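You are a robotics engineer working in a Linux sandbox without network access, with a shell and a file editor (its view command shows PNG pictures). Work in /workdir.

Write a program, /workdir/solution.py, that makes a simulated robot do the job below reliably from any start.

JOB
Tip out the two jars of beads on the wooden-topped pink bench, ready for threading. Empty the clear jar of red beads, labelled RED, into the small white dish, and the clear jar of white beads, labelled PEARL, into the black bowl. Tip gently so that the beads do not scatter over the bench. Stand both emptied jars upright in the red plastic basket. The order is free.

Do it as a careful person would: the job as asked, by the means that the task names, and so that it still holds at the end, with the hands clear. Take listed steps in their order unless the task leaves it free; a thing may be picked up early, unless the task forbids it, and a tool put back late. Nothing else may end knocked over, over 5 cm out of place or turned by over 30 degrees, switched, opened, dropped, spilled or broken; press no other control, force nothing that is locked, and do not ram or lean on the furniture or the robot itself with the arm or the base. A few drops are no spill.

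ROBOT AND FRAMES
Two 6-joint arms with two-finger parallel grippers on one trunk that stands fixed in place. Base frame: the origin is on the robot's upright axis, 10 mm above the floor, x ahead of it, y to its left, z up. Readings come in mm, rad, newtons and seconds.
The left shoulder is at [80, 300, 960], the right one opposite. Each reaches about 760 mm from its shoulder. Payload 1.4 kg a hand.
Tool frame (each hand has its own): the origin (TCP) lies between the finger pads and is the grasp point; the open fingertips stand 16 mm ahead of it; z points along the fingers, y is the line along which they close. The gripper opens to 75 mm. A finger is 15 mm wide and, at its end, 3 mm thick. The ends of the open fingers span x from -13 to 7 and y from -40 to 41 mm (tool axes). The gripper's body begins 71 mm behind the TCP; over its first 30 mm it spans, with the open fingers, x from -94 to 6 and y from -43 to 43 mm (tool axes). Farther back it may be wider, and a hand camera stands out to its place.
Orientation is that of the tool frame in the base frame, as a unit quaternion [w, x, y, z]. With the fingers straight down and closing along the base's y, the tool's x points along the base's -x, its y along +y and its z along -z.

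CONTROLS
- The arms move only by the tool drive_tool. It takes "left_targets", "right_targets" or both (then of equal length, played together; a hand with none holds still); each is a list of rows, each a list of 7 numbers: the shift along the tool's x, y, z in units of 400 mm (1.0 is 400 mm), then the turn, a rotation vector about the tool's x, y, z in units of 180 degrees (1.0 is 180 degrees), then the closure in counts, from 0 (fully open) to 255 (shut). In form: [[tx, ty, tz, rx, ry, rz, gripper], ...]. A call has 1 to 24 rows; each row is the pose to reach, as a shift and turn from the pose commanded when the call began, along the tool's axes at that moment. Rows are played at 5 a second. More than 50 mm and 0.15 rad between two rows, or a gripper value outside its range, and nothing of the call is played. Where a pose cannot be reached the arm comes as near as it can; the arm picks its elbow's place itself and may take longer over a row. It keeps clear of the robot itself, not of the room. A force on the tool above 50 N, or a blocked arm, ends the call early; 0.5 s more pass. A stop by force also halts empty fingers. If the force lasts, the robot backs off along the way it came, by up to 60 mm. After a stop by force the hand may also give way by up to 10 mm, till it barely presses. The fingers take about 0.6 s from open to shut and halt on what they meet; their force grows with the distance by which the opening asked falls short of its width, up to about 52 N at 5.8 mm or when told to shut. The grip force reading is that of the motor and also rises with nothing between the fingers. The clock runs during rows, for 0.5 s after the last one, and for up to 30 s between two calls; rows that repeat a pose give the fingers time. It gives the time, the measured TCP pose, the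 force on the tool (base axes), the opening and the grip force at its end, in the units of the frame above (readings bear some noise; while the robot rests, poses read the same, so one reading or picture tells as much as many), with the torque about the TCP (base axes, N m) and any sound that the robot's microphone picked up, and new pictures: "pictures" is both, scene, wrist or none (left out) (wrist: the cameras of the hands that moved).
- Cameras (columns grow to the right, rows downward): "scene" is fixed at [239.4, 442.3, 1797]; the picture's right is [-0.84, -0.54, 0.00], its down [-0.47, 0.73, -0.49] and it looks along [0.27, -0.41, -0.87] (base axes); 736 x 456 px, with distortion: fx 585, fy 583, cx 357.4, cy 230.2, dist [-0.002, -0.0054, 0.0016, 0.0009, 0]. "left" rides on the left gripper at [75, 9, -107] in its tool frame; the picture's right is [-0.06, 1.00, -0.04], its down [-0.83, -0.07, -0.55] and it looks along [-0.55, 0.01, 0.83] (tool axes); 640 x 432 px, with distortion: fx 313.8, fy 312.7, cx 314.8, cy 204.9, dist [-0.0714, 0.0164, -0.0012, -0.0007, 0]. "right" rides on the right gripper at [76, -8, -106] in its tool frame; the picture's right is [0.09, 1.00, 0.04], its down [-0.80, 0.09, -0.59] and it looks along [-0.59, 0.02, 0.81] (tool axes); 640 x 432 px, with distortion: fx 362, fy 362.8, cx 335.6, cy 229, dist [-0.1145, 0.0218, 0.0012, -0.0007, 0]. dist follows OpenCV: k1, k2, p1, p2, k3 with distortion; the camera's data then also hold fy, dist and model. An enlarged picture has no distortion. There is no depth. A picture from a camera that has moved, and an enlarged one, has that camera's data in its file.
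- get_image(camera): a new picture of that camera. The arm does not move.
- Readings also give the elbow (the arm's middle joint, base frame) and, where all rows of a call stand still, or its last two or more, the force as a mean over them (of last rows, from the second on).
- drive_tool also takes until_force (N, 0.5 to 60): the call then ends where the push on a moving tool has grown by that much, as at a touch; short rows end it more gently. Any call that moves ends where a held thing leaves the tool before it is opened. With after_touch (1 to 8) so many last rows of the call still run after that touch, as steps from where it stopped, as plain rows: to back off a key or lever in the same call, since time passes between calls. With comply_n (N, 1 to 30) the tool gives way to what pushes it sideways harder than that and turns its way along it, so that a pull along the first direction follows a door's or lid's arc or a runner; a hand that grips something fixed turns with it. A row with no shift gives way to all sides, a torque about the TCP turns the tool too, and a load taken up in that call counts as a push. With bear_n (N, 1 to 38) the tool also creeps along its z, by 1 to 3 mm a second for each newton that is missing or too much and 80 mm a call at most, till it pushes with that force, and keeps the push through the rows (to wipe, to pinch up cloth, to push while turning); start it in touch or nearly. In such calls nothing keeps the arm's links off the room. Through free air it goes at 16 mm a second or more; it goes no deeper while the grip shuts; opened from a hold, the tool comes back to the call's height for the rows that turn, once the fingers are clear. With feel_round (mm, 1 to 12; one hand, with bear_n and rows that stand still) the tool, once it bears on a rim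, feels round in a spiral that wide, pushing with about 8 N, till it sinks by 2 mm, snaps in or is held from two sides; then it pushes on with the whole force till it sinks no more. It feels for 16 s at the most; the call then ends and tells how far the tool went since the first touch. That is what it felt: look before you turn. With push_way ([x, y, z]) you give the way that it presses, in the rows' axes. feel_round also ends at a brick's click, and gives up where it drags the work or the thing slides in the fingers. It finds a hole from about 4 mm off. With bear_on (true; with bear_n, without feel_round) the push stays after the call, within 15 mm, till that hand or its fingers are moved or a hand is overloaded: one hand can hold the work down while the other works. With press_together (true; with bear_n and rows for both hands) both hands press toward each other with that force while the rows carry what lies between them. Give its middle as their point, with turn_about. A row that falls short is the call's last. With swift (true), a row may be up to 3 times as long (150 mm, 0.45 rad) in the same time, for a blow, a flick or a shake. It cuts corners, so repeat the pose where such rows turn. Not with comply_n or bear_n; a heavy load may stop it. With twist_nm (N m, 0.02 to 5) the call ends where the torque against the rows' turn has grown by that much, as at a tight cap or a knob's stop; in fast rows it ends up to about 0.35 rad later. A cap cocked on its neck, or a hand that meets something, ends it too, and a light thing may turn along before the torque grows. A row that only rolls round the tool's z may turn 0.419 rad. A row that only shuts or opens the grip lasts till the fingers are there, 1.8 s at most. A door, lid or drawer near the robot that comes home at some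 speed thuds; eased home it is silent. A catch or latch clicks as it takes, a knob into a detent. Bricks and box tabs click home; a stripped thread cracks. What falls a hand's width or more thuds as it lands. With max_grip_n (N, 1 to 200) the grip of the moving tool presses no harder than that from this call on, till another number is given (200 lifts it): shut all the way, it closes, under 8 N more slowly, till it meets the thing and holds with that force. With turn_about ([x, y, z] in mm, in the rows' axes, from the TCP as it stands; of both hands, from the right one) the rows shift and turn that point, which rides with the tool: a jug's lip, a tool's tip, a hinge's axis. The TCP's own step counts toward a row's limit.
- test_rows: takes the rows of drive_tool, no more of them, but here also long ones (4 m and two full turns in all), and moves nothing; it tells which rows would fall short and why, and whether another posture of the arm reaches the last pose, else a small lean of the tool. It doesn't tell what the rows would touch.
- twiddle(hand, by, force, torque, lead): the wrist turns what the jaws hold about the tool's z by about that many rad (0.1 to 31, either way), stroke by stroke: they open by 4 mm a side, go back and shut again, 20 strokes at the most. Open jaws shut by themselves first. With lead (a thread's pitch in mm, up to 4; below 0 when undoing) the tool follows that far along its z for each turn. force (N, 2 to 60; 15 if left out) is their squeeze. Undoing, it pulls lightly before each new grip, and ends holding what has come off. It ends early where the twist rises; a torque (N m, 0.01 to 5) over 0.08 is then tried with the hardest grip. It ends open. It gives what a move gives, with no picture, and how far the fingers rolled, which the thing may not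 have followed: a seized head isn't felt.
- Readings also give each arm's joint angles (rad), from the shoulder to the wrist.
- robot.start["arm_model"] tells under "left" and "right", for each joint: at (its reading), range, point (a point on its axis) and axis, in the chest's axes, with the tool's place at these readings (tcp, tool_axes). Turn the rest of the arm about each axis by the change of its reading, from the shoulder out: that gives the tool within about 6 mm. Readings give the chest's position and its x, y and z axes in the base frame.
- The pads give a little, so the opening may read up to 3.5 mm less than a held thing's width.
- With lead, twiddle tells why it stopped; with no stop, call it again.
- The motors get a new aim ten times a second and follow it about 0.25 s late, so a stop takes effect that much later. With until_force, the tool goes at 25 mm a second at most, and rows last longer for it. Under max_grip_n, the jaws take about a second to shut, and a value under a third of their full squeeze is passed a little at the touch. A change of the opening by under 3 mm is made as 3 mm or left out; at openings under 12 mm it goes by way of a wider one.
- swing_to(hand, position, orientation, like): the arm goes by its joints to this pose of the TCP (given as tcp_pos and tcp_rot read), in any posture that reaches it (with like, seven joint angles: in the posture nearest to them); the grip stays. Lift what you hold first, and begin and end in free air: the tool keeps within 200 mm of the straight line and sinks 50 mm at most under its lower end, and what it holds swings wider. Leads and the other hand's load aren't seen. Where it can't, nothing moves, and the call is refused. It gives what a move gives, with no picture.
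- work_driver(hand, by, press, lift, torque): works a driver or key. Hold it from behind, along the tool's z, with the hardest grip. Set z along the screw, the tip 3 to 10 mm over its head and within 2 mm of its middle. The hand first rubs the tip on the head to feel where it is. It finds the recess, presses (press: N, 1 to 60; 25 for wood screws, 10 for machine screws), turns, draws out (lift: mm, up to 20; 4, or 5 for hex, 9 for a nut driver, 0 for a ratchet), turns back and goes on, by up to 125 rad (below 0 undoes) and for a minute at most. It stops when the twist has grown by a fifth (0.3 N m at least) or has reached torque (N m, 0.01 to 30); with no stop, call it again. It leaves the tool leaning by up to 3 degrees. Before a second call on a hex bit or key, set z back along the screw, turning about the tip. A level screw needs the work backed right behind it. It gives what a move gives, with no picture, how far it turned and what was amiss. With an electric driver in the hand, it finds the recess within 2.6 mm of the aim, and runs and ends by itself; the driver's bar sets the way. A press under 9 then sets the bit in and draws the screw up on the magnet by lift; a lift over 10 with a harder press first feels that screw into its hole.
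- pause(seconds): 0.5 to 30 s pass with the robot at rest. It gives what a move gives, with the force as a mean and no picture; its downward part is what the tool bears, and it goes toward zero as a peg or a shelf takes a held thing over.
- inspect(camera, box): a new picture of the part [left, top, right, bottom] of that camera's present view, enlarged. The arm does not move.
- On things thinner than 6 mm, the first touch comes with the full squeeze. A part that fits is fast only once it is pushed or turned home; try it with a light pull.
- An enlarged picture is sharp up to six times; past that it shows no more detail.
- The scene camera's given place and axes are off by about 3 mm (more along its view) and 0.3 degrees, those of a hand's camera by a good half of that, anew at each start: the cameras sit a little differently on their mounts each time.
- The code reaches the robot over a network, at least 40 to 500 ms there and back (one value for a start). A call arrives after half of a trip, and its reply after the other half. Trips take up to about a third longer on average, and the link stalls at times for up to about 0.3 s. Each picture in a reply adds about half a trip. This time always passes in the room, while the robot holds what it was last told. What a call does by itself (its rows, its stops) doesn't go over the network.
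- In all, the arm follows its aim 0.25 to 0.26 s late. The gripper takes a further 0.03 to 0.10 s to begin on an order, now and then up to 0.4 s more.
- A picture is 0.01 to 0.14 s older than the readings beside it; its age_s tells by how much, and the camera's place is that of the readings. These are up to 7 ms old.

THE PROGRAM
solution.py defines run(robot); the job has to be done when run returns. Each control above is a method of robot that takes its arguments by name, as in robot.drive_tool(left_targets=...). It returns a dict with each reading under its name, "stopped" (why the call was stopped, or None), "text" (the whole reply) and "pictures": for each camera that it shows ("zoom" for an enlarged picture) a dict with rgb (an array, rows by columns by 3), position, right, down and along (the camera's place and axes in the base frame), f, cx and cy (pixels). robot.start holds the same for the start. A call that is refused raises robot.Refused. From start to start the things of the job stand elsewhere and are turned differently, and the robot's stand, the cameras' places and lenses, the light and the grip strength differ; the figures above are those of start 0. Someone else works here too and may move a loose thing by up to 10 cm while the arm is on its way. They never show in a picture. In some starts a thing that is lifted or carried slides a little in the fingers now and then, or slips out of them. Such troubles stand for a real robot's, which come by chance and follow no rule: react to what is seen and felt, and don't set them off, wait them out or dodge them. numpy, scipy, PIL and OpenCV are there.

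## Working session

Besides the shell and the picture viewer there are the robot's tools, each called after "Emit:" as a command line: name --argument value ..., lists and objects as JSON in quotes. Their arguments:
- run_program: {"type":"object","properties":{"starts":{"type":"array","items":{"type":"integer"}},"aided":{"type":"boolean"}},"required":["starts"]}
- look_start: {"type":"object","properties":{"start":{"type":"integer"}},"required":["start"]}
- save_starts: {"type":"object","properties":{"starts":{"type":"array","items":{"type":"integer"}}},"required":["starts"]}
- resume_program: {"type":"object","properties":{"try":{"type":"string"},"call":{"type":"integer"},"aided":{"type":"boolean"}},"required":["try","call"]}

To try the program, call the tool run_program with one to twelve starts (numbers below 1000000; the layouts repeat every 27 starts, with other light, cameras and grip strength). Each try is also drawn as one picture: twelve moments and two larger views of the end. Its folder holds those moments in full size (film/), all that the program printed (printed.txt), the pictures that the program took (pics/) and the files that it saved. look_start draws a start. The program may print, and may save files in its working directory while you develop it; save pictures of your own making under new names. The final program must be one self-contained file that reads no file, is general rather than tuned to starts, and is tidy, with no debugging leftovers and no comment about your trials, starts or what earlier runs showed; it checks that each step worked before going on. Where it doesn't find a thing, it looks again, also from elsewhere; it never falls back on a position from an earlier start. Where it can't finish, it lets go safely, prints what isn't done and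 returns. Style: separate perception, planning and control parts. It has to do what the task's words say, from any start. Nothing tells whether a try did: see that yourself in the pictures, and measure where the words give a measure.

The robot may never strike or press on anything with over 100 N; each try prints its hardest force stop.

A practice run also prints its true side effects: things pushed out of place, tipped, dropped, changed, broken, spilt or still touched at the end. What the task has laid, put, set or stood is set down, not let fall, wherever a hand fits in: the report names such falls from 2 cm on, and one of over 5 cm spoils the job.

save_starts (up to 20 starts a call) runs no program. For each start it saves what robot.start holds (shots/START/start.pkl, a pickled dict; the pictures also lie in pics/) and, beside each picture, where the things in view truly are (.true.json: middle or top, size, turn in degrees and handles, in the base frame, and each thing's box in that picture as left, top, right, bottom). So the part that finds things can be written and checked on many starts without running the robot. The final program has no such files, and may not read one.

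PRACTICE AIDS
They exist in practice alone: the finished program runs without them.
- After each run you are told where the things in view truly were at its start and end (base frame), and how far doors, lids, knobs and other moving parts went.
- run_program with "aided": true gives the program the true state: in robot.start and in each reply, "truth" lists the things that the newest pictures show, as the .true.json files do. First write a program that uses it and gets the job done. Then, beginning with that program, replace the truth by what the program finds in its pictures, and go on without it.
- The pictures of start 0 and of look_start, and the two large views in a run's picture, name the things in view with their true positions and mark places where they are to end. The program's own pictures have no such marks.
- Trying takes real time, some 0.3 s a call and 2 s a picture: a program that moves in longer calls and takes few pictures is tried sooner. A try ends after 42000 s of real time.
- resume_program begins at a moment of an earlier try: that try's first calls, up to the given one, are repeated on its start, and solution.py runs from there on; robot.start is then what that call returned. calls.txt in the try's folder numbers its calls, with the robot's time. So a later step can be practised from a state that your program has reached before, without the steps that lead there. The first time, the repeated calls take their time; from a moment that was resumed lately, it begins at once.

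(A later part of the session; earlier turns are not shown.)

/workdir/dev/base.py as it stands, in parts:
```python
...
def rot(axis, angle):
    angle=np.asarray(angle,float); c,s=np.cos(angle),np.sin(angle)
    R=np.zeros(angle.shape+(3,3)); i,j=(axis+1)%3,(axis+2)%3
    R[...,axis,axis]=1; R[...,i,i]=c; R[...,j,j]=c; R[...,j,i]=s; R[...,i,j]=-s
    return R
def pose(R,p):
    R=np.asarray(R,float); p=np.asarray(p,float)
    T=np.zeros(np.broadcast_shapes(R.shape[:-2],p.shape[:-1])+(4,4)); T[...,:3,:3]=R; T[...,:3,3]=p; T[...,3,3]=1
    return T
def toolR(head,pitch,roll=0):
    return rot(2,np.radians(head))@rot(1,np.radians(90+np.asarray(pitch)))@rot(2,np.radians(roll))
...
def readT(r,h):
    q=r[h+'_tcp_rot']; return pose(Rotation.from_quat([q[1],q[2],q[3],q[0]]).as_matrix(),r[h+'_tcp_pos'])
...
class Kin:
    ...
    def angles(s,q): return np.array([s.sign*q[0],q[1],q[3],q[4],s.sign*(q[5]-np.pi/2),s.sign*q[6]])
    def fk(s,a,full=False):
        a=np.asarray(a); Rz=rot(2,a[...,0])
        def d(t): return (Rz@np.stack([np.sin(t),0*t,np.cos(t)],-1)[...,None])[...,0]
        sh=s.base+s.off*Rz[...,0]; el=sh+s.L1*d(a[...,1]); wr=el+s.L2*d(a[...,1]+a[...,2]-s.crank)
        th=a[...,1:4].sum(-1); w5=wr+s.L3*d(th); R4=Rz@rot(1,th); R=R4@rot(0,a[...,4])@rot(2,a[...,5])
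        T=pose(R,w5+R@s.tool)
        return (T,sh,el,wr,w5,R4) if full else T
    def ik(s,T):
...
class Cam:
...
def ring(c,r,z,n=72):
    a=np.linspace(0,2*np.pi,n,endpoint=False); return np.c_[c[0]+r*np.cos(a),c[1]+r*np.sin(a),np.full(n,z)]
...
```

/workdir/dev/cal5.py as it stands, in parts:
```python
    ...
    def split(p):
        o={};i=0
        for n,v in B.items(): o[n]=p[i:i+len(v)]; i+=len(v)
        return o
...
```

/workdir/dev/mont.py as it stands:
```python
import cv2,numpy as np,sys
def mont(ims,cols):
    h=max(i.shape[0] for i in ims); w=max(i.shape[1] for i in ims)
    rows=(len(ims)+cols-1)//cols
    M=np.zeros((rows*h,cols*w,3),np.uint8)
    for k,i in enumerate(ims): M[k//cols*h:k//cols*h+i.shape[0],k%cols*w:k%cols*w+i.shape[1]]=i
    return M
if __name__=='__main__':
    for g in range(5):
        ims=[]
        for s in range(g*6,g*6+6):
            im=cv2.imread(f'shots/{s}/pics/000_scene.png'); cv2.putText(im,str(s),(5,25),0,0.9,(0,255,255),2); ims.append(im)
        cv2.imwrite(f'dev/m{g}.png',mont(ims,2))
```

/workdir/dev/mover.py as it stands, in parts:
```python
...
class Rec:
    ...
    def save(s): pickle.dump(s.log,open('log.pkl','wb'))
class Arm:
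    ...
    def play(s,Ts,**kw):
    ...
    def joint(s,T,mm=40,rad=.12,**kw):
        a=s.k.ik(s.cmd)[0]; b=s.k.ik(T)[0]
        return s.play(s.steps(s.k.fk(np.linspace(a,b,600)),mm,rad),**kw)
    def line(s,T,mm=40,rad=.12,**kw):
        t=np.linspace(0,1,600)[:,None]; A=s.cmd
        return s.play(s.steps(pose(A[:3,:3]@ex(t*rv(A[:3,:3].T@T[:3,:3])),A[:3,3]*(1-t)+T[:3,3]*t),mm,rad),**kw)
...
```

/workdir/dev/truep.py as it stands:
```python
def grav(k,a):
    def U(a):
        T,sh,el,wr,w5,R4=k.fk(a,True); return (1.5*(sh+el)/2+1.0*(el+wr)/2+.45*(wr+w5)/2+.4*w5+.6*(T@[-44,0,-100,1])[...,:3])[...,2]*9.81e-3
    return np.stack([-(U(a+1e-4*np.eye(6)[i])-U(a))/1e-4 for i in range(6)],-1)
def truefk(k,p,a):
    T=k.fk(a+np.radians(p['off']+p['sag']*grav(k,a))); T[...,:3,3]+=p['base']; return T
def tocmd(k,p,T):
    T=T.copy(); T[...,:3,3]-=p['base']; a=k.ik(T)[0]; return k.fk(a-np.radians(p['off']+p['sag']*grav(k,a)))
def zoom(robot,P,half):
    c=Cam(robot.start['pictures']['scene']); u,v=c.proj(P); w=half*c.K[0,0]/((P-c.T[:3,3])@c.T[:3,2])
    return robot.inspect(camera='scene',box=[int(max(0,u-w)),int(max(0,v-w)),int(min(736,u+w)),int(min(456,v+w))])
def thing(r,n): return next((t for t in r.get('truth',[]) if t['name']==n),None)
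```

View /workdir/dev/v.png

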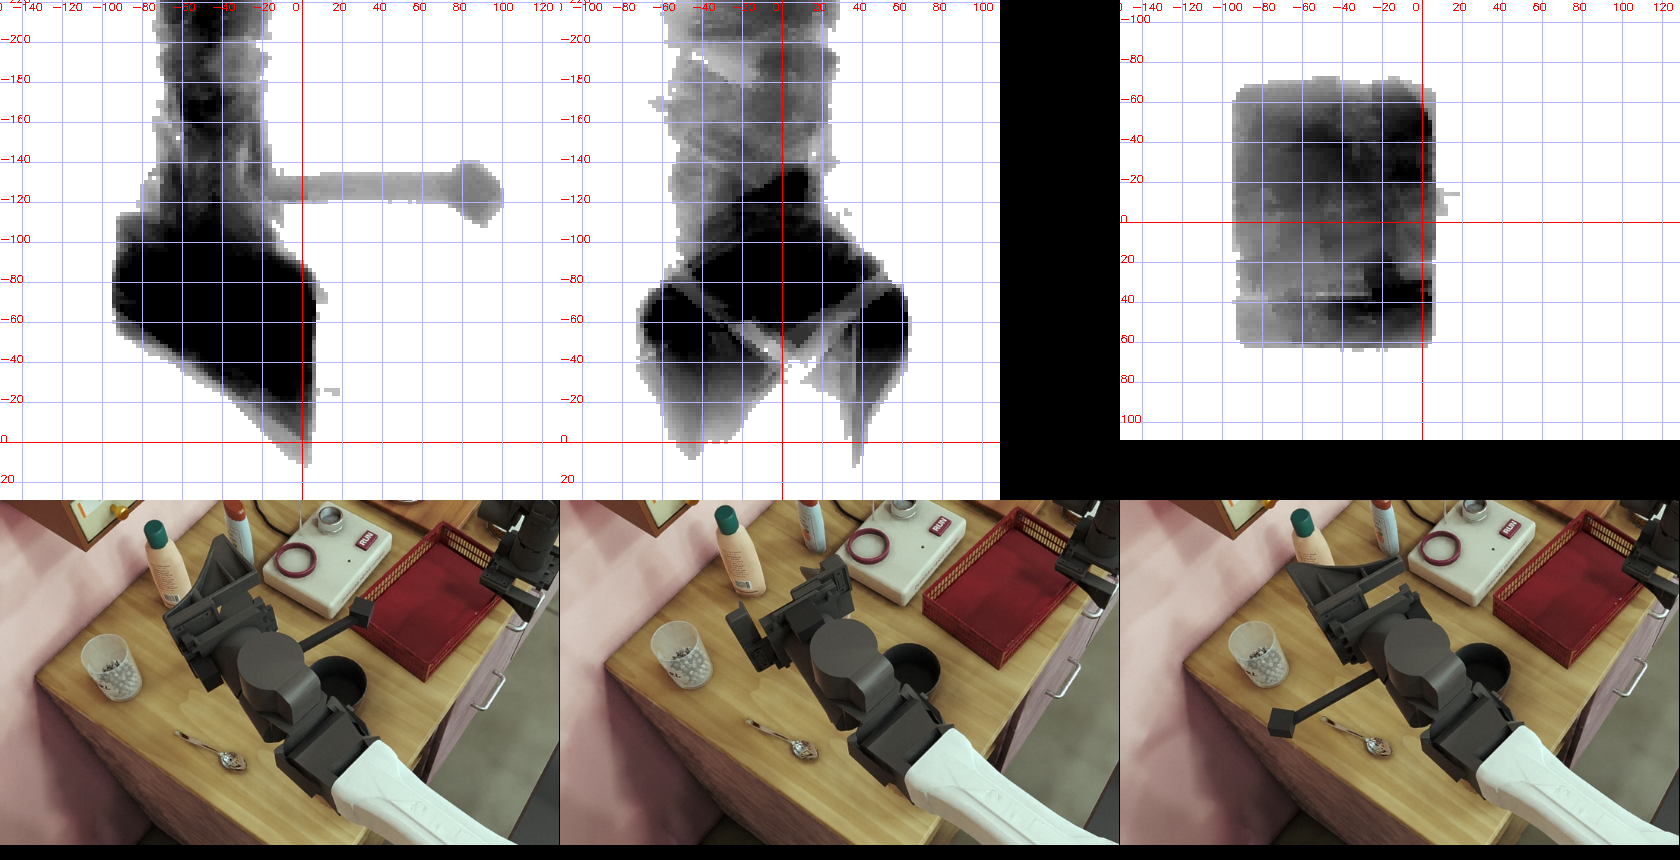

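```bash
cd /workdir
cat > dev/body.py <<'E'
def hand_spheres(mount):
    S=[]
    for s in (1,-1):
        for x,z,r in [(0,12,4),(-2,4,5),(-10,-2,5),(0,-8,7),(-18,-14,7),(-4,-24,10),(-32,-28,9),(-20,-38,12),(-7,-46,14),(-50,-42,10),(-8,-62,15),(-32,-60,15),(-56,-62,14),(-82,-64,13)]:
            S.append((x,s*(37+r),z,r))
        for x in (-78,-44,-10): S.append((x,s*26,-80,19))
    S+=[(-76,0,-92,22),(-12,0,-80,19)]+[(-44,0,z,31) for z in (-100,-125,-150,-175)]
    c=mount[:3,3]-21*mount[:3,2]; S.append((*c,17))
    for t in np.linspace(.1,.8,6): S.append((*(np.array([-15,0,-128])*(1-t)+c*t),9))
    return np.array(S,float)
def jar_spheres():
    return np.array([(*p,3) for z in (3,27,50,73,97) for p in ring((0,0),32.5,z,12)])
def arm_spheres(k,a,S):
    T,sh,el,wr,w5,R4=k.fk(a,True)
    P=S[:,:3]@np.swapaxes(T[...,:3,:3],-1,-2)+T[...,None,:3,3]
    L=[w5-65*R4[...,0],(w5+wr)/2-35*R4[...,0],wr]+[el+(wr-el)*t for t in (0,.2,.4,.6,.8)]+[sh+(el-sh)*t for t in (.6,.8)]
    return np.concatenate([P,np.stack(L,-2)],-2),np.r_[S[:,3],38,38,40,45,[38]*6]
def cyl(P,c,r,top):
    a=np.hypot(P[...,0]-c[0],P[...,1]-c[1])-r; b=P[...,2]-top
    return np.hypot(np.maximum(a,0),np.maximum(b,0))+np.minimum(np.maximum(a,b),0)
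def grasp(p,hz,short=0): return pose(toolR(0,p),[-short,0,hz])   # tool in jar frame
def pour_pose(lip,az,tilt,spin):
    R=rot(2,az)@rot(1,tilt); return pose(R@rot(2,spin),lip-R@[35,0,100])
E
cat > dev/t7.py <<'E'
import sys,pickle; sys.path.insert(0,'dev')
from base import *; from mont import mont
exec(open('dev/body.py').read())
st=pickle.load(open('shots/0/start.pkl','rb')); k=Kin(st,'left'); mount=np.linalg.inv(readT(st,'left'))@Cam(st['pictures']['left']).T
S=hand_spheres(mount)
AZ,SP,TI=np.meshgrid(np.radians(np.arange(0,360,5)),np.radians(np.arange(0,91,7.5)),np.radians([35,50,65,80,95,112]),indexing='ij')
for p,hz in ((15,80),(25,75),(25,60),(35,70),(45,70),(55,70)):
    G=grasp(p,hz); print('p',p,hz)
    for r in (300,350,400,450,500,550,600,650):
        c=np.array([60+r,300]); best=None
        for dh in (12,20,30,45):
            lip=np.stack([c[0]-15*np.cos(AZ),c[1]-15*np.sin(AZ),890+dh+np.maximum(0,90*np.cos(TI))],-1)
            a,m,e=k.ik(pour_pose(lip,AZ,TI,SP)@G); P,R=arm_spheres(k,a,S)
            cl=(np.minimum(P[...,2]-850,cyl(P,c,45,890))-R).min(-1).min(-1); ok=((m>.06)&(e>5)).all(-1)
            g=ok&(cl>8)
            if g.any():
                i,j=np.unravel_index(np.where(g,cl,-99).argmax(),cl.shape)
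                print('   r',r,'dh',dh,'n',g.sum(),'az',np.degrees(AZ[g][:,0]).min().round(),np.degrees(AZ[g][:,0]).max().round(),'spin',np.degrees(SP[g][:,0]).min().round(),np.degrees(SP[g][:,0]).max().round(),'best',i*5,j*7.5,cl[i,j].round(),np.degrees(a[i,j,0,3:]).round(),np.degrees(a[i,j,-1,3:]).round()); break
        else: print('   r',r,'none',ok.sum())
E
python3 dev/t7.py
```

```text
p 15 80
   r 300 dh 12 n 62 az 70.0 320.0 spin 0.0 38.0 best 75 0.0 35.0 [  81.  -39. -103.] [ 80.  30. -50.]
   r 350 dh 12 n 55 az 245.0 320.0 spin 7.0 38.0 best 290 7.5 29.0 [65. 40. 84.] [ 80. -34.  48.]
   r 400 dh 12 n 48 az 250.0 315.0 spin 7.0 38.0 best 275 7.5 29.0 [ 81.  40. 100.] [ 71. -37.  67.]
   r 450 dh 12 n 39 az 250.0 310.0 spin 7.0 38.0 best 280 7.5 29.0 [80. 40. 91.] [ 84. -37.  63.]
   r 500 dh 12 n 29 az 250.0 305.0 spin 15.0 38.0 best 275 15.0 24.0 [79. 41. 87.] [ 72. -40.  73.]
   r 550 dh 12 n 14 az 255.0 290.0 spin 22.0 38.0 best 275 22.5 19.0 [72. 39. 77.] [ 66. -41.  79.]
   r 600 dh 12 n 3 az 270.0 280.0 spin 38.0 38.0 best 270 37.5 11.0 [53. 36. 66.] [ 28. -39.  95.]
   r 650 dh 20 n 5 az 265.0 285.0 spin 53.0 53.0 best 265 52.5 12.0 [39. 31. 56.] [ -1. -31. 107.]
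p 25 75
   r 300 dh 12 n 54 az 80.0 310.0 spin 0.0 38.0 best 280 0.0 37.0 [ 80.  30. 101.] [ 82. -39.  48.]
   r 350 dh 12 n 50 az 245.0 305.0 spin 7.0 38.0 best 265 7.5 32.0 [ 83.  30. 108.] [ 59. -47.  70.]
   r 400 dh 12 n 43 az 245.0 305.0 spin 7.0 38.0 best 275 7.5 32.0 [78. 30. 94.] [ 75. -46.  61.]
   r 450 dh 12 n 34 az 250.0 300.0 spin 7.0 38.0 best 275 7.5 32.0 [84. 30. 92.] [ 83. -46.  63.]
   r 500 dh 12 n 25 az 250.0 295.0 spin 15.0 38.0 best 275 15.0 27.0 [80. 30. 84.] [ 77. -49.  69.]
   r 550 dh 12 n 10 az 255.0 285.0 spin 30.0 38.0 best 270 30.0 15.0 [65. 28. 74.] [ 38. -51.  88.]
   r 600 dh 12 n 1 az 275.0 275.0 spin 38.0 38.0 best 275 37.5 9.0 [58. 22. 61.] [ 39. -53.  87.]
   r 650 dh 30 n 5 az 265.0 285.0 spin 60.0 60.0 best 270 60.0 8.0 [36. 12. 48.] [-14. -44. 108.]
p 25 60
   r 300 dh 12 n 59 az 80.0 310.0 spin 0.0 38.0 best 280 0.0 42.0 [ 79.  29. 103.] [ 81. -40.  51.]
   r 350 dh 12 n 53 az 85.0 310.0 spin 0.0 38.0 best 85 0.0 42.0 [  83.  -29. -105.] [ 80.  43. -59.]
   r 400 dh 12 n 44 az 250.0 305.0 spin 7.0 38.0 best 275 7.5 37.0 [76. 30. 96.] [ 74. -46.  63.]
   r 450 dh 12 n 35 az 250.0 300.0 spin 7.0 38.0 best 275 7.5 37.0 [82. 30. 94.] [ 80. -47.  66.]
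   r 500 dh 12 n 25 az 250.0 295.0 spin 15.0 38.0 best 275 15.0 31.0 [77. 30. 85.] [ 75. -49.  71.]
   r 550 dh 12 n 12 az 255.0 290.0 spin 30.0 38.0 best 265 30.0 18.0 [72. 31. 80.] [ 27. -47.  97.]
   r 600 dh 12 n 2 az 275.0 280.0 spin 38.0 38.0 best 280 37.5 12.0 [48. 19. 56.] [ 52. -55.  81.]
   r 650 dh 20 n 2 az 275.0 280.0 spin 53.0 53.0 best 275 52.5 9.0 [42. 13. 49.] [  8. -50. 101.]
p 35 70
   r 300 dh 12 n 30 az 85.0 290.0 spin 0.0 22.0 best 95 0.0 29.0 [  82.  -19. -110.] [ 72.  52. -57.]
   r 350 dh 12 n 26 az 90.0 290.0 spin 0.0 22.0 best 90 0.0 29.0 [  83.  -20. -103.] [ 80.  52. -55.]
   r 400 dh 12 n 20 az 245.0 285.0 spin 7.0 22.0 best 265 7.5 23.0 [ 81.  21. 101.] [ 64. -57.  69.]
   r 450 dh 12 n 11 az 250.0 280.0 spin 15.0 22.0 best 270 15.0 17.0 [74. 21. 87.] [ 64. -59.  68.]
   r 500 dh 12 n 5 az 260.0 280.0 spin 22.0 22.0 best 260 22.5 11.0 [82. 22. 90.] [ 26. -57.  96.]
   r 550 dh 20 n 1 az 275.0 275.0 spin 30.0 30.0 best 275 30.0 13.0 [70. 15. 67.] [ 57. -63.  75.]
   r 600 dh 45 n 4 az 270.0 285.0 spin 53.0 53.0 best 280 52.5 11.0 [51. -0. 44.] [ 12. -67.  94.]
   r 650 none 6
p 45 70
   r 300 dh 12 n 12 az 95.0 270.0 spin 0.0 7.0 best 265 0.0 18.0 [ 78.  10. 104.] [ 79. -59.  46.]
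   r 350 dh 12 n 11 az 95.0 270.0 spin 0.0 7.0 best 95 0.0 18.0 [  80.  -10. -103.] [ 81.  61. -51.]
   r 400 dh 12 n 5 az 250.0 270.0 spin 7.0 7.0 best 265 7.5 12.0 [78. 11. 96.] [ 71. -66.  59.]
   r 450 dh 20 n 4 az 255.0 270.0 spin 15.0 15.0 best 265 15.0 14.0 [79. 11. 89.] [ 59. -68.  70.]
   r 500 dh 30 n 1 az 270.0 270.0 spin 22.0 22.0 best 270 22.5 11.0 [82.  9. 76.] [ 64. -70.  69.]
   r 550 none 13
   r 600 none 10
   r 650 none 0
p 55 70
   r 300 dh 30 n 4 az 105.0 255.0 spin 0.0 0.0 best 110 0.0 11.0 [  78.    0. -113.] [ 64.  75. -58.]
   r 350 dh 30 n 4 az 105.0 255.0 spin 0.0 0.0 best 250 0.0 11.0 [ 81.  -0. 113.] [ 54. -76.  73.]
   r 400 dh 45 n 3 az 250.0 260.0 spin 7.0 7.0 best 260 7.5 15.0 [84.  1. 96.] [ 75. -76.  57.]
   r 450 none 10
   r 500 none 5
   r 550 none 1
   r 600 none 0
   r 650 none 0
```

```bash
cd /workdir
cat > dev/e4.py <<'E'
np.set_printoptions(suppress=True,linewidth=200)
LOG=open('dbg.txt','w')
def say(*a): print(*a,file=LOG,flush=True)
def run(robot):
    robot=Rec(robot)
    try: main(robot)
    finally: robot.save()
def main(robot):
    p=pickle.load(open('/workdir/dev/par0.pkl','rb'))['left']
    A=Arm(robot,'left'); k=A.k; t0=time.time()
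    up=A.cmd.copy(); up[2,3]+=90; A.line(up)
    A.joint(pose(toolR(0,50),[400,300,1130]))
    now=lambda: k.angles(A.last['left_joint angles'])
    for T in (pose(toolR(0,60),[440,300,1020]),pose(toolR(0,25),[720,300,1020])):
        A.joint(T); a=k.ik(T)[0]; sg=np.array([1,1,-1,1,-1,1])
        for d in [.006]*10+[-.006]*14:
            a=a+d*sg; A.play([k.fk(a)]); say('F',d,(1000*(now()-a)*sg).round(0))
        for d,n in [(.004,20),(-.004,20),(.01,10),(-.01,10),(.02,5),(-.02,5),(.04,3),(-.04,3)]:
            A.play([k.fk(a+d*sg*(i+1)) for i in range(n)]); a=a+d*n*sg; say('S',d,(1000*(now()-a)*sg).round(0))
            A.play([A.cmd]); say('   rest',(1000*(now()-a)*sg).round(0))
    say('time',time.time()-t0,A.last['t'])
    J=thing(robot.start,'red bead jar'); c=np.array(J['centre'])-[0,0,50]; h=np.arctan2(c[1]-300,c[0]-74)
    g=grasp(27,72); G=pose(rot(2,h),c)@g
    def go(back,up=0,**kw):
        T=G@pose(np.eye(3),[0,0,-back]); T[2,3]+=up
        r=A.line(tocmd(k,p,T),**kw); say(back,(np.linalg.inv(G)@truefk(k,p,now()))[:3,3].round(1),r['left_opening'],[(t['centre'],t['tilt']) for t in [thing(r,'red bead jar')] if t])
    A.joint(tocmd(k,p,G@pose(np.eye(3),[-60,0,-120])))
    go(70,20);go(45,5,mm=10);go(0,mm=10)
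    A.grip=255; go(0,pictures='wrist'); go(0,30,mm=10); go(30,120,mm=15,pictures='wrist')
    d=np.array(thing(robot.start,'bead dish')['centre']); az=np.arctan2(d[1]-300,d[0]-74)+np.radians(85); sp=np.radians(-7.5)
    def P(t):
        t=np.radians(t); lip=np.r_[d[:2]-15*np.array([np.cos(az),np.sin(az)]),880+12+max(0,40*np.cos(t))+max(0,(1.1-t)*100)]
        return pour_pose(lip,az,t,sp)
    T=tocmd(k,p,P(0)@g); say(k.ik(T)); A.line(T,mm=25,rad=.1)
    e=np.zeros(6); prev=0
    for t in [20,40,50,55,60,65,70,74,78,82,86,90,94,98,102,106,110,115]:
        ts=np.linspace(prev,t,6)[1:]; prev=t
        aa=[k.ik(tocmd(k,p,P(x)@g))[0] for x in ts]; r=A.play([k.fk(a+e) for a in aa],pictures='wrist'); err=aa[-1]-now(); e=np.clip(e+.7*err,-.04,.04)
        Jt=truefk(k,p,now())@np.linalg.inv(g)
        say(t,(1000*e).round(0),'lip err',((Jt-P(t))@[35,0,100,1])[:3].round(1),'mid',(Jt@[0,0,50,1])[:3].round(0),[(x['centre'],x['tilt']) for x in [thing(r,'red bead jar')] if x],r['left_opening'],[l for l in r['text'].split('\n') if 'sound' in l or 'heard' in l],r['t'],round(time.time()-t0))
        if t in(70,82,94,115): zoom(robot,d,130)
    for t in [100,80,50,20,0]: A.line(tocmd(k,p,pose(np.eye(3),[0,0,20])@P(t)@g))
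    A.line(tocmd(k,p,pose(np.eye(3),[0,-200,50])@pose(rot(2,-1),P(0)[:3,3])@pose(P(0)[:3,:3],[0,0,0])@g),pictures='both'); zoom(robot,d,130)
E
cat dev/base.py dev/mover.py dev/truep.py dev/body.py dev/e4.py > solution.py
```

```text
(no output)
```

Emit:
run_program --starts '[0]' --aided true

```text
start 0: the program ran to its end; ended at 162 s after 121 calls; force stops 0; side effects: spilled 4 ml or g; loose beads is still touched; something was spilt; picture: runs/006_start0/film.png
truly, at the start (base frame, mm): red bead jar middle [653.0, 28.0, 890.0], turned 134.0 degrees; bead dish middle [394.0, 139.0, 860.0], turned 30.0 degrees; narrow red basket top [458.0, -219.0, 844.0], turned 171.0 degrees; pearl bead jar middle [814.0, 195.0, 890.0], turned 171.0 degrees; tint bowl middle [504.0, 25.0, 868.0], turned 13.0 degrees; plastic basket middle [458.0, -219.0, 870.0], turned 171.0 degrees; lace roll middle [427.0, -470.0, 855.0], turned 131.0 degrees; bead spoon middle [618.0, 209.0, 847.0], turned -176.0 degrees; empty spool middle [375.0, -547.0, 870.0], turned 161.0 degrees; spool winder switch middle [615.0, -250.0, 892.0], slid to -0.0 (shut 0.0, open 2.0); empty spool middle [403.0, -618.0, 870.0], turned 178.0 degrees; lace bench second upper drawer middle [481.0, -398.0, 574.0], slid to 0.0 (shut 0.0, open 340.0); lace meter zero key middle [544.0, -585.0, 902.0], slid to -0.0 (shut 0.0, open 2.0); thread spool winder middle [662.0, -196.0, 942.0], turned -92.0 degrees; spool winder spindle middle [690.0, -247.0, 901.0], turned to -0.0 degrees (shut 0.0, open 360.0); card core middle [391.0, -688.0, 868.0], turned 178.0 degrees
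truly, at the end (base frame, mm): red bead jar middle [366.0, -99.0, 1038.0], turned 146.0 degrees; bead dish middle [394.0, 139.0, 860.0], turned 30.0 degrees; narrow red basket top [458.0, -219.0, 844.0], turned 171.0 degrees; pearl bead jar middle [814.0, 195.0, 890.0], turned 171.0 degrees; tint bowl middle [504.0, 25.0, 868.0], turned 13.0 degrees; plastic basket middle [458.0, -219.0, 870.0], turned 171.0 degrees; lace roll middle [427.0, -470.0, 855.0], turned 131.0 degrees; empty spool middle [375.0, -547.0, 870.0], turned 161.0 degrees; spool winder switch middle [615.0, -250.0, 892.0], slid to -0.0 (shut 0.0, open 2.0); empty spool middle [403.0, -618.0, 870.0], turned 178.0 degrees; lace bench second upper drawer middle [481.0, -398.0, 574.0], slid to 0.0 (shut 0.0, open 340.0); lace meter zero key middle [544.0, -585.0, 902.0], slid to -0.0 (shut 0.0, open 2.0); thread spool winder middle [662.0, -196.0, 942.0], turned -92.0 degrees; spool winder spindle middle [690.0, -247.0, 901.0], turned to -0.0 degrees (shut 0.0, open 360.0); card core middle [391.0, -688.0, 868.0], turned 178.0 degrees; bead spoon middle [618.0, 209.0, 847.0], turned -176.0 degrees
truly, parts that move: spool winder switch slides from 0 (shut) to 2 (open) mm: -0 at the start, -0 to -0 on the way, -0 at the end; lace bench second upper drawer slides from 0 (shut) to 340 (open) mm: 0 at the start, 0 to 0 on the way, 0 at the end; lace meter zero key slides from 0 (shut) to 2 (open) mm: -0 at the start, -0 to -0 on the way, -0 at the end; spool winder spindle turns from 0 (shut) to 360 (open) degrees: -0 at the start, -0 to -0 on the way, -0 at the end; orange sequins drawer slides from 0 (shut) to 115 (open) mm: 0 at the start, 0 to 0 on the way, 0 at the end; rose sequins drawer slides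 from 0 (shut) to 115 (open) mm: 0 at the start, 0 to 0 on the way, 0 at the end; white sequins drawer slides from 0 (shut) to 115 (open) mm: 0 at the start, 0 to 0 on the way, 0 at the end
STOP None ['left hand out of reach, approached as far as the arm can: row 13 (row 13: joint 4 at its end (1 is at the shoulder); short by 4.0 mm and 0.017 rad)']
STOP None ['left hand out of reach, approached as far as the arm can: row 3 (row 3: joint 4 at its end (1 is at the shoulder); short by 5.0 mm and 0.052 rad)']
```

```bash
cd /workdir; cat $(ls -d runs/* | tail -1)/dbg.txt | tr -s ' ' | sed 's/\. / /g'
```

```text
F 0.006 [ -7 -12 -5 -4 1 -3.]
F 0.006 [ -8 -11 -11 -6 -2 -7.]
F 0.006 [ -7 -14 -15 -9 -4 -2.]
F 0.006 [-4 -6 -7 -1 -8 -5.]
F 0.006 [ -7 -10 -13 -4 -6 -7.]
F 0.006 [ -6 -11 -12 -4 -8 -1.]
F 0.006 [ -6 -12 -15 -7 -7 -4.]
F 0.006 [ -7 -14 -17 -9 -6 -6.]
F 0.006 [ -8 -15 -22 -14 -5 -9.]
F 0.006 [ -5 -16 -21 -14 -8 -4.]
F -0.006 [ -1 -10 -13 -7 0 -0.]
F -0.006 [ 0 -4 -7 -1 6 3.]
F -0.006 [4 2 1 4 1 7.]
F -0.006 [ 0 1 -4 -1 7 1.]
F -0.006 [4 7 2 5 5 5.]
F -0.006 [-1 6 1 4 9 6.]
F -0.006 [0 9 4 5 8 5.]
F -0.006 [ 3 10 3 6 4 2.]
F -0.006 [ 3 10 4 5 8 6.]
F -0.006 [1 9 5 4 9 5.]
F -0.006 [ 0 8 2 3 11 3.]
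F -0.006 [ 1 6 -1 4 8 7.]
F -0.006 [ 3 7 -0 3 6 6.]
F -0.006 [ 2 11 6 9 6 7.]
S 0.004 [ -6 -10 -11 -3 -9 -4.]
 rest [ -6 -10 -11 -3 -9 -4.]
S -0.004 [ 0 9 6 9 12 7.]
 rest [ 0 9 6 9 12 7.]
S 0.01 [ -5 -14 -16 -13 -6 -1.]
 rest [ -5 -14 -16 -13 -6 -1.]
S -0.01 [2 9 6 7 8 5.]
 rest [2 9 6 7 8 5.]
S 0.02 [ -2 -9 -12 -8 -10 1.]
 rest [ -2 -9 -12 -8 -10 1.]
S -0.02 [ 2 7 2 9 12 8.]
 rest [ 2 7 2 7 12 8.]
S 0.04 [ -3 -12 -13 -8 -7 -2.]
 rest [ -3 -12 -13 -8 -7 -2.]
S -0.04 [4 9 4 5 1 8.]
 rest [4 9 4 5 1 8.]
F 0.006 [ -4 -17 -14 -5 -3 -6.]
F 0.006 [ -2 -21 -20 -11 -9 -2.]
F 0.006 [ -4 -19 -23 -15 -4 -4.]
F 0.006 [ -1 -18 -18 -9 -8 -3.]
F 0.006 [ -6 -22 -23 -12 -2 -2.]
F 0.006 [ -5 -16 -11 -7 -10 -3.]
F 0.006 [ -4 -22 -17 -11 -6 -4.]
F 0.006 [ -3 -22 -23 -17 -10 -1.]
F 0.006 [ -3 -21 -24 -18 -7 -3.]
F 0.006 [ -4 -15 -9 -5 -8 -2.]
F -0.006 [ -0 -8 -10 -15 -2 2.]
F -0.006 [ 6 -2 -4 -3 -3 4.]
F -0.006 [3 4 0 3 1 9.]
F -0.006 [ 4 10 8 9 4 6.]
F -0.006 [ 5 13 2 -1 3 7.]
F -0.006 [ 4 17 2 3 5 7.]
F -0.006 [ 5 18 7 6 1 6.]
F -0.006 [ 2 12 -6 0 7 4.]
F -0.006 [ 4 16 1 7 6 6.]
F -0.006 [ 5 15 2 5 3 9.]
F -0.006 [ 3 18 6 9 11 3.]
F -0.006 [ 2 13 -3 1 10 3.]
F -0.006 [ 2 14 -10 -2 6 4.]
F -0.006 [ 5 13 -9 -6 5 7.]
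S 0.004 [ -2 -16 -12 -4 -7 -5.]
 rest [ -2 -16 -12 -4 -9 -5.]
S -0.004 [ 1 13 -4 1 5 1.]
 rest [ 1 13 -5 1 5 1.]
S 0.01 [ -3 -16 -6 -3 -6 -3.]
 rest [ -3 -14 -6 -3 -6 -3.]
S -0.01 [ 3 15 3 6 6 8.]
 rest [ 1 15 2 4 6 7.]
S 0.02 [ -4 -21 -25 -19 -8 1.]
 rest [ -4 -21 -25 -16 -6 1.]
S -0.02 [ 3 11 -2 1 12 5.]
 rest [ 3 11 -2 1 10 5.]
S 0.04 [ -2 -13 -14 -9 -11 -0.]
 rest [ -0 -13 -10 -6 -11 -0.]
S -0.04 [ 1 13 5 13 5 3.]
 rest [ 1 15 3 11 3 3.]
time 142.54874086380005 104.0
70 [-25.5 0.2 -83.1] 75.0 [([653.0, 28.0, 890.0], 0)]
45 [ -3.9 0.2 -51.5] 75.0 [([653.0, 28.0, 890.0], 0)]
0 [-2.5 0.1 -3.9] 75.0 [([653.0, 28.0, 890.0], 0)]
0 [-1.9 0.4 -3.4] 69.3 [([653.0, 28.0, 890.0], 0)]
0 [-4 0.4 -9.1] 69.3 [([647.0, 31.0, 892.0], 3)]
30 [-82.3 0.1 -76.2] 69.3 [([625.0, 41.0, 992.0], 4)]
(array([-0.956407 , 0.51329695, 1.27719345, 1.77492733, -1.01984111, -2.06193684]), np.float64(-0.23903733268145166), np.float64(67.81088968866197))
20 [-22 -7 0 40 5 -40.] lip err [23.7 -8.7 -4.2] mid [379 79 965.] [([377.0, 78.0, 957.0], 21)] 69.3 [] 120.8 178
40 [-27 -40 40 40 2 -40.] lip err [12.2 -7.4 -0.5] mid [362 73 946.] [([359.0, 70.0, 938.0], 40)] 69.3 [] 122.5 183
50 [-32 -40 40 17 -4 -40.] lip err [ 3 -0.9 1.4] mid [352 78 937.] [([349.0, 75.0, 928.0], 50)] 69.3 [] 124.3 188
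55 [-29 -40 40 -6 -3 -40.] lip err [ 6.9 -6.4 6.9] mid [356 72 935.] [([352.0, 69.0, 927.0], 55)] 69.3 [] 126.0 193
60 [-27 -40 40 -24 -3 -40.] lip err [12.6 -8.4 8 ] mid [362 70 930.] [([358.0, 66.0, 922.0], 60)] 69.3 [] 127.7 197
65 [-22 -40 40 -38 -4 -40.] lip err [ 15 -11.1 6.3] mid [364 68 925.] [([361.0, 64.0, 918.0], 65)] 69.3 [] 129.4 202
70 [-17 -40 40 -40 0 -40.] lip err [18 -9.5 5 ] mid [368 70 925.] [([364.0, 66.0, 918.0], 69)] 69.3 [] 131.2 207
74 [-10 -40 40 -40 10 -40.] lip err [ 20.4 -10 5.6] mid [371 70 927.] [([367.0, 66.0, 921.0], 73)] 69.3 [] 133.1 213
78 [ -8 -40 40 -40 14 -40.] lip err [20.7 -8.1 4.2] mid [373 74 927.] [([368.0, 68.0, 922.0], 78)] 69.3 [] 134.9 217
82 [ -3 -40 40 -40 19 -40.] lip err [21 -8.2 6 ] mid [374 75 930.] [([369.0, 69.0, 925.0], 82)] 69.3 [] 136.6 222
86 [ 1 -40 40 -40 24 -40.] lip err [22.4 -8 5.8] mid [377 77 931.] [([372.0, 71.0, 926.0], 86)] 69.3 [] 138.5 227
90 [ 7 -40 40 -40 29 -40.] lip err [23.2 -8 6.8] mid [379 78 933.] [([374.0, 73.0, 928.0], 90)] 69.3 [] 140.3 231
94 [ 11 -40 40 -40 35 -40.] lip err [23.9 -6.5 7.4] mid [381 82 937.] [([377.0, 76.0, 932.0], 94)] 69.3 [] 142.0 236
98 [ 15 -40 40 -40 40 -40.] lip err [24.9 -6.2 7.9] mid [384 85 941.] [([379.0, 78.0, 938.0], 98)] 69.3 [] 143.9 242
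102 [ 19 -40 40 -40 40 -40.] lip err [26.8 -6.1 10.2] mid [388 87 947.] [([382.0, 80.0, 943.0], 102)] 69.3 [] 145.7 249
106 [ 21 -40 40 -40 40 -40.] lip err [26.9 -4.8 10.3] mid [390 91 950.] [([384.0, 84.0, 947.0], 107)] 69.0 [] 147.6 254
110 [ 25 -40 40 -40 40 -40.] lip err [27.8 -5.3 11.4] mid [393 94 953.] [([388.0, 87.0, 951.0], 111)] 69.0 [] 149.7 260
115 [ 30 -40 40 -40 40 -40.] lip err [28.7 -3.5 12.2] mid [396 99 957.] [([391.0, 92.0, 955.0], 115)] 69.0 [] 151.4 264
```

```bash
cd /workdir
cd runs/006_start0/pics; python3 - <<'E'
import sys,glob,cv2; sys.path.insert(0,'/workdir/dev')
from mont import mont
L=sorted(glob.glob('*_left.png'))[3:-1]; Z=sorted(glob.glob('*_zoom.png'))
ts=[20,40,50,55,60,65,70,74,78,82,86,90,94,98,102,106,110,115]; ims=[]
for f,t in list(zip(L,ts))[2:-1]:
    im=cv2.imread(f)[:340,130:480].copy(); cv2.putText(im,str(t),(5,20),0,.7,(0,255,255),2); ims.append(cv2.resize(im,(280,272),interpolation=cv2.INTER_AREA))
for f in Z:
    im=cv2.imread(f); h,w=im.shape[:2]; ims.append(cv2.resize(im[:,(w-h)//2:(w+h)//2],(280,272),interpolation=cv2.INTER_AREA))
cv2.imwrite('/workdir/dev/v.png',mont(ims,5))
E
```

```text
(no output)
```

View /workdir/dev/v.png

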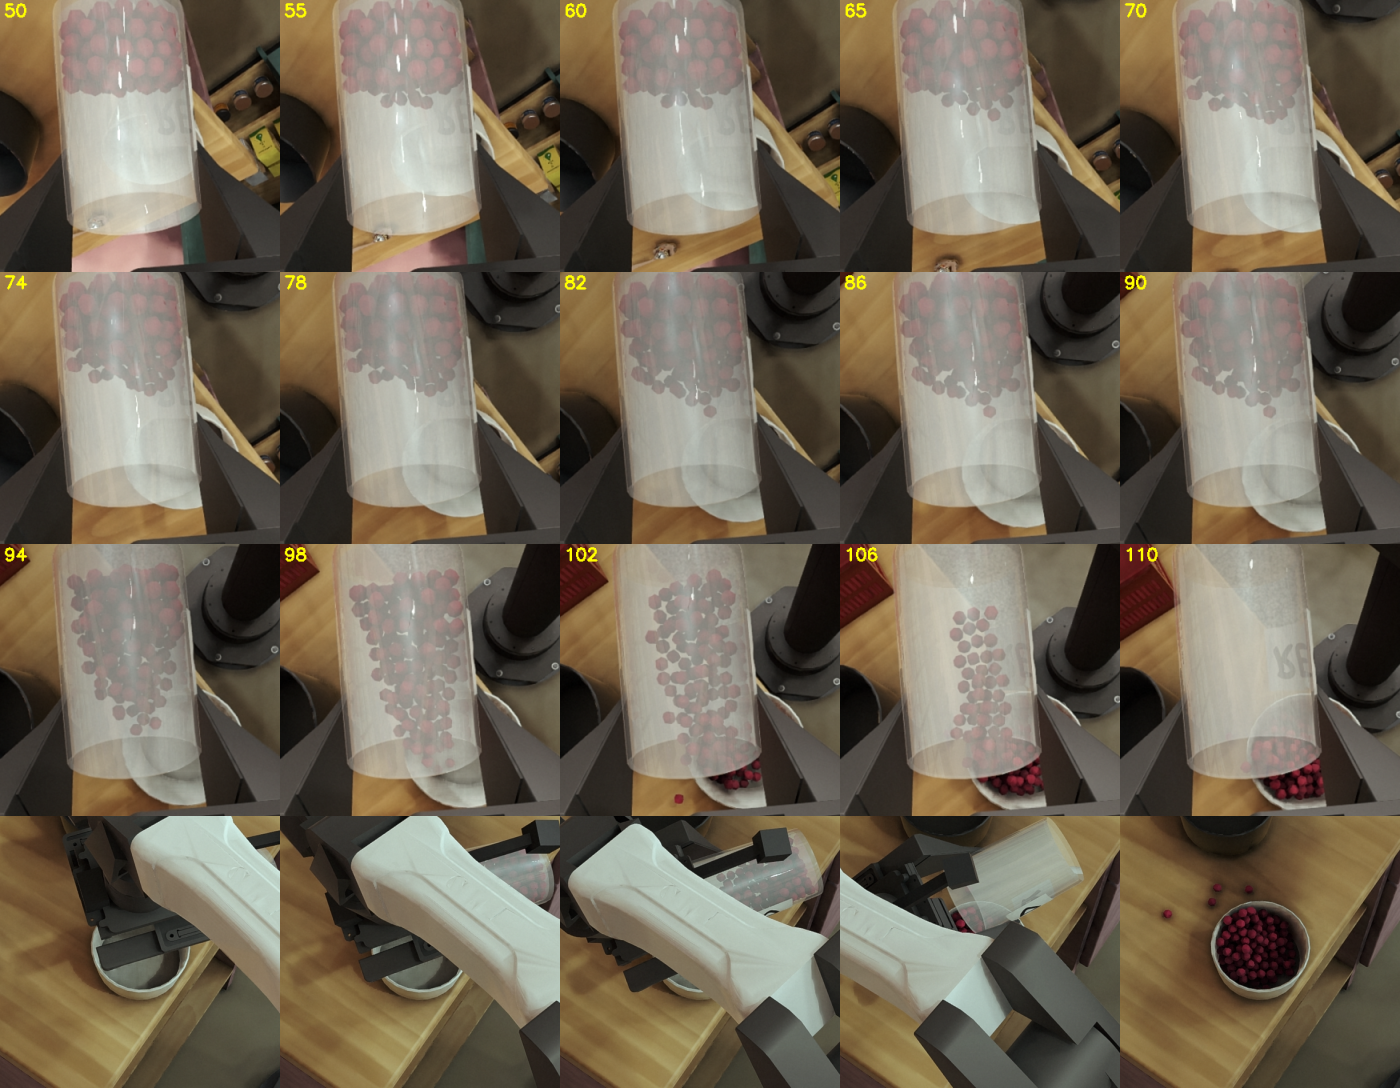

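```bash
cd /workdir
cat > dev/t8.py <<'E'
import sys,pickle; sys.path.insert(0,'dev')
from base import *
def ray(s,uv):
    c=Cam(pickle.load(open(f'shots/{s}/start.pkl','rb'))['pictures']['scene']); x=cv2.undistortPoints(np.array([[uv]],float),c.K,c.dist)[0,0]; return c.T[:3,3],c.T[:3,:3]@np.r_[x,1]
def at(s,uv,z):
    o,d=ray(s,uv); return (o+d*(z-o[2])/d[2]).round()
for uv in [(354,78),(631,254),(549,298),(396,56)]: print(at(4,uv,919))
for uv in [(150,55),(284,240),(150,400),(168,266)]: print(at(3,uv,919))
for uv in [(654,222),(540,351)]: print(at(14,uv,919))
for z in (1400,1500,1600,1700): print(z,[at(14,uv,z)[:2] for uv in [(686,252),(606,350),(680,402)]],at(17,(690,40),z)[:2])
for s in range(27): print(np.round(pickle.load(open(f'shots/{s}/start.pkl','rb'))['right_tcp_pos']).astype(int),np.round(pickle.load(open(f'shots/{s}/start.pkl','rb'))['pictures']['scene']['position']).astype(int),end='; ')
exec(open('dev/truep.py').read()); k=Kin(pickle.load(open(f'shots/0/start.pkl','rb')),'left')
for T in (pose(toolR(0,60),[440,300,1020]),pose(toolR(0,25),[720,300,1020])): print(grav(k,k.ik(T)[0]).round(2))
E
python3 dev/t8.py; python3 -c "
import cv2,scipy,numpy;print(cv2.__version__,scipy.__version__,numpy.__version__)"; df -h /workdir | tail -1
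```

```text
[ 176. -410.  919.]
[-20. 442. 919.]
[205. 432. 919.]
[   5. -451.  919.]
[-51. 395. 919.]
[191.  24. 919.]
[ -51. -238.  919.]
[-16.  -9. 919.]
[ -72. -398.  919.]
[-34.  15. 919.]
1400 [array([ -15., -152.]), array([-2., 42.]), array([-128.,   36.])] [-142.  -77.]
1500 [array([  17., -104.]), array([29., 68.]), array([-82.,  62.])] [-10.  73.]
1600 [array([ 49., -56.]), array([60., 94.]), array([-37.,  89.])] [122. 223.]
1700 [array([82., -7.]), array([ 90., 119.]), array([  9., 115.])] [255. 373.]
[ 306 -302  884] [ 239  442 1797]; [ 305 -300  884] [ 600 -509 1753]; [ 305 -298  884] [ 760  654 1656]; [ 396 -302  884] [ 343 -156 1936]; [ 305 -298  884] [ 718  645 1687]; [ 394 -301  885] [ 910 -710 1888]; [ 398 -301  885] [ 274  430 1788]; [ 397 -298  886] [ 655  564 1680]; [ 305 -299  884] [ 800  569 1593]; [ 398 -301  886] [ 173 -400 1788]; [ 305 -302  884] [ 797  444 1767]; [ 306 -300  885] [ 205  448 1780]; [ 394 -297  885] [ 788 -486 1798]; [ 293 -376  884] [ 668  534 1742]; [ 398 -298  885] [ 261  261 2254]; [ 398 -302  884] [-245 1114 2152]; [ 398 -298  884] [ 780  416 1748]; [ 398 -301  886] [ 610  776 1968]; [ 403 -299  890] [ 396  511 1741]; [ 305 -300  884] [ 608  647 1767]; [ 387 -224  884] [ 842  743 1922]; [ 402 -297  887] [ 787  528 1659]; [ 396 -299  884] [ 259 1103 1595]; [ 388 -222  885] [ 736  663 2054]; [ 398 -300  884] [ 843  700 1975]; [ 308 -298  884] [ 584  752 2036]; [ 300 -244  885] [ 607 -705 1549]; [-0.    6.3   5.44  0.64 -0.    0.  ]
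[-0.   11.92  5.97  1.16 -0.    0.  ]
4.12.0 1.16.1 2.3.5
/dev/vda        252G  2.3G   79G   3% /
```

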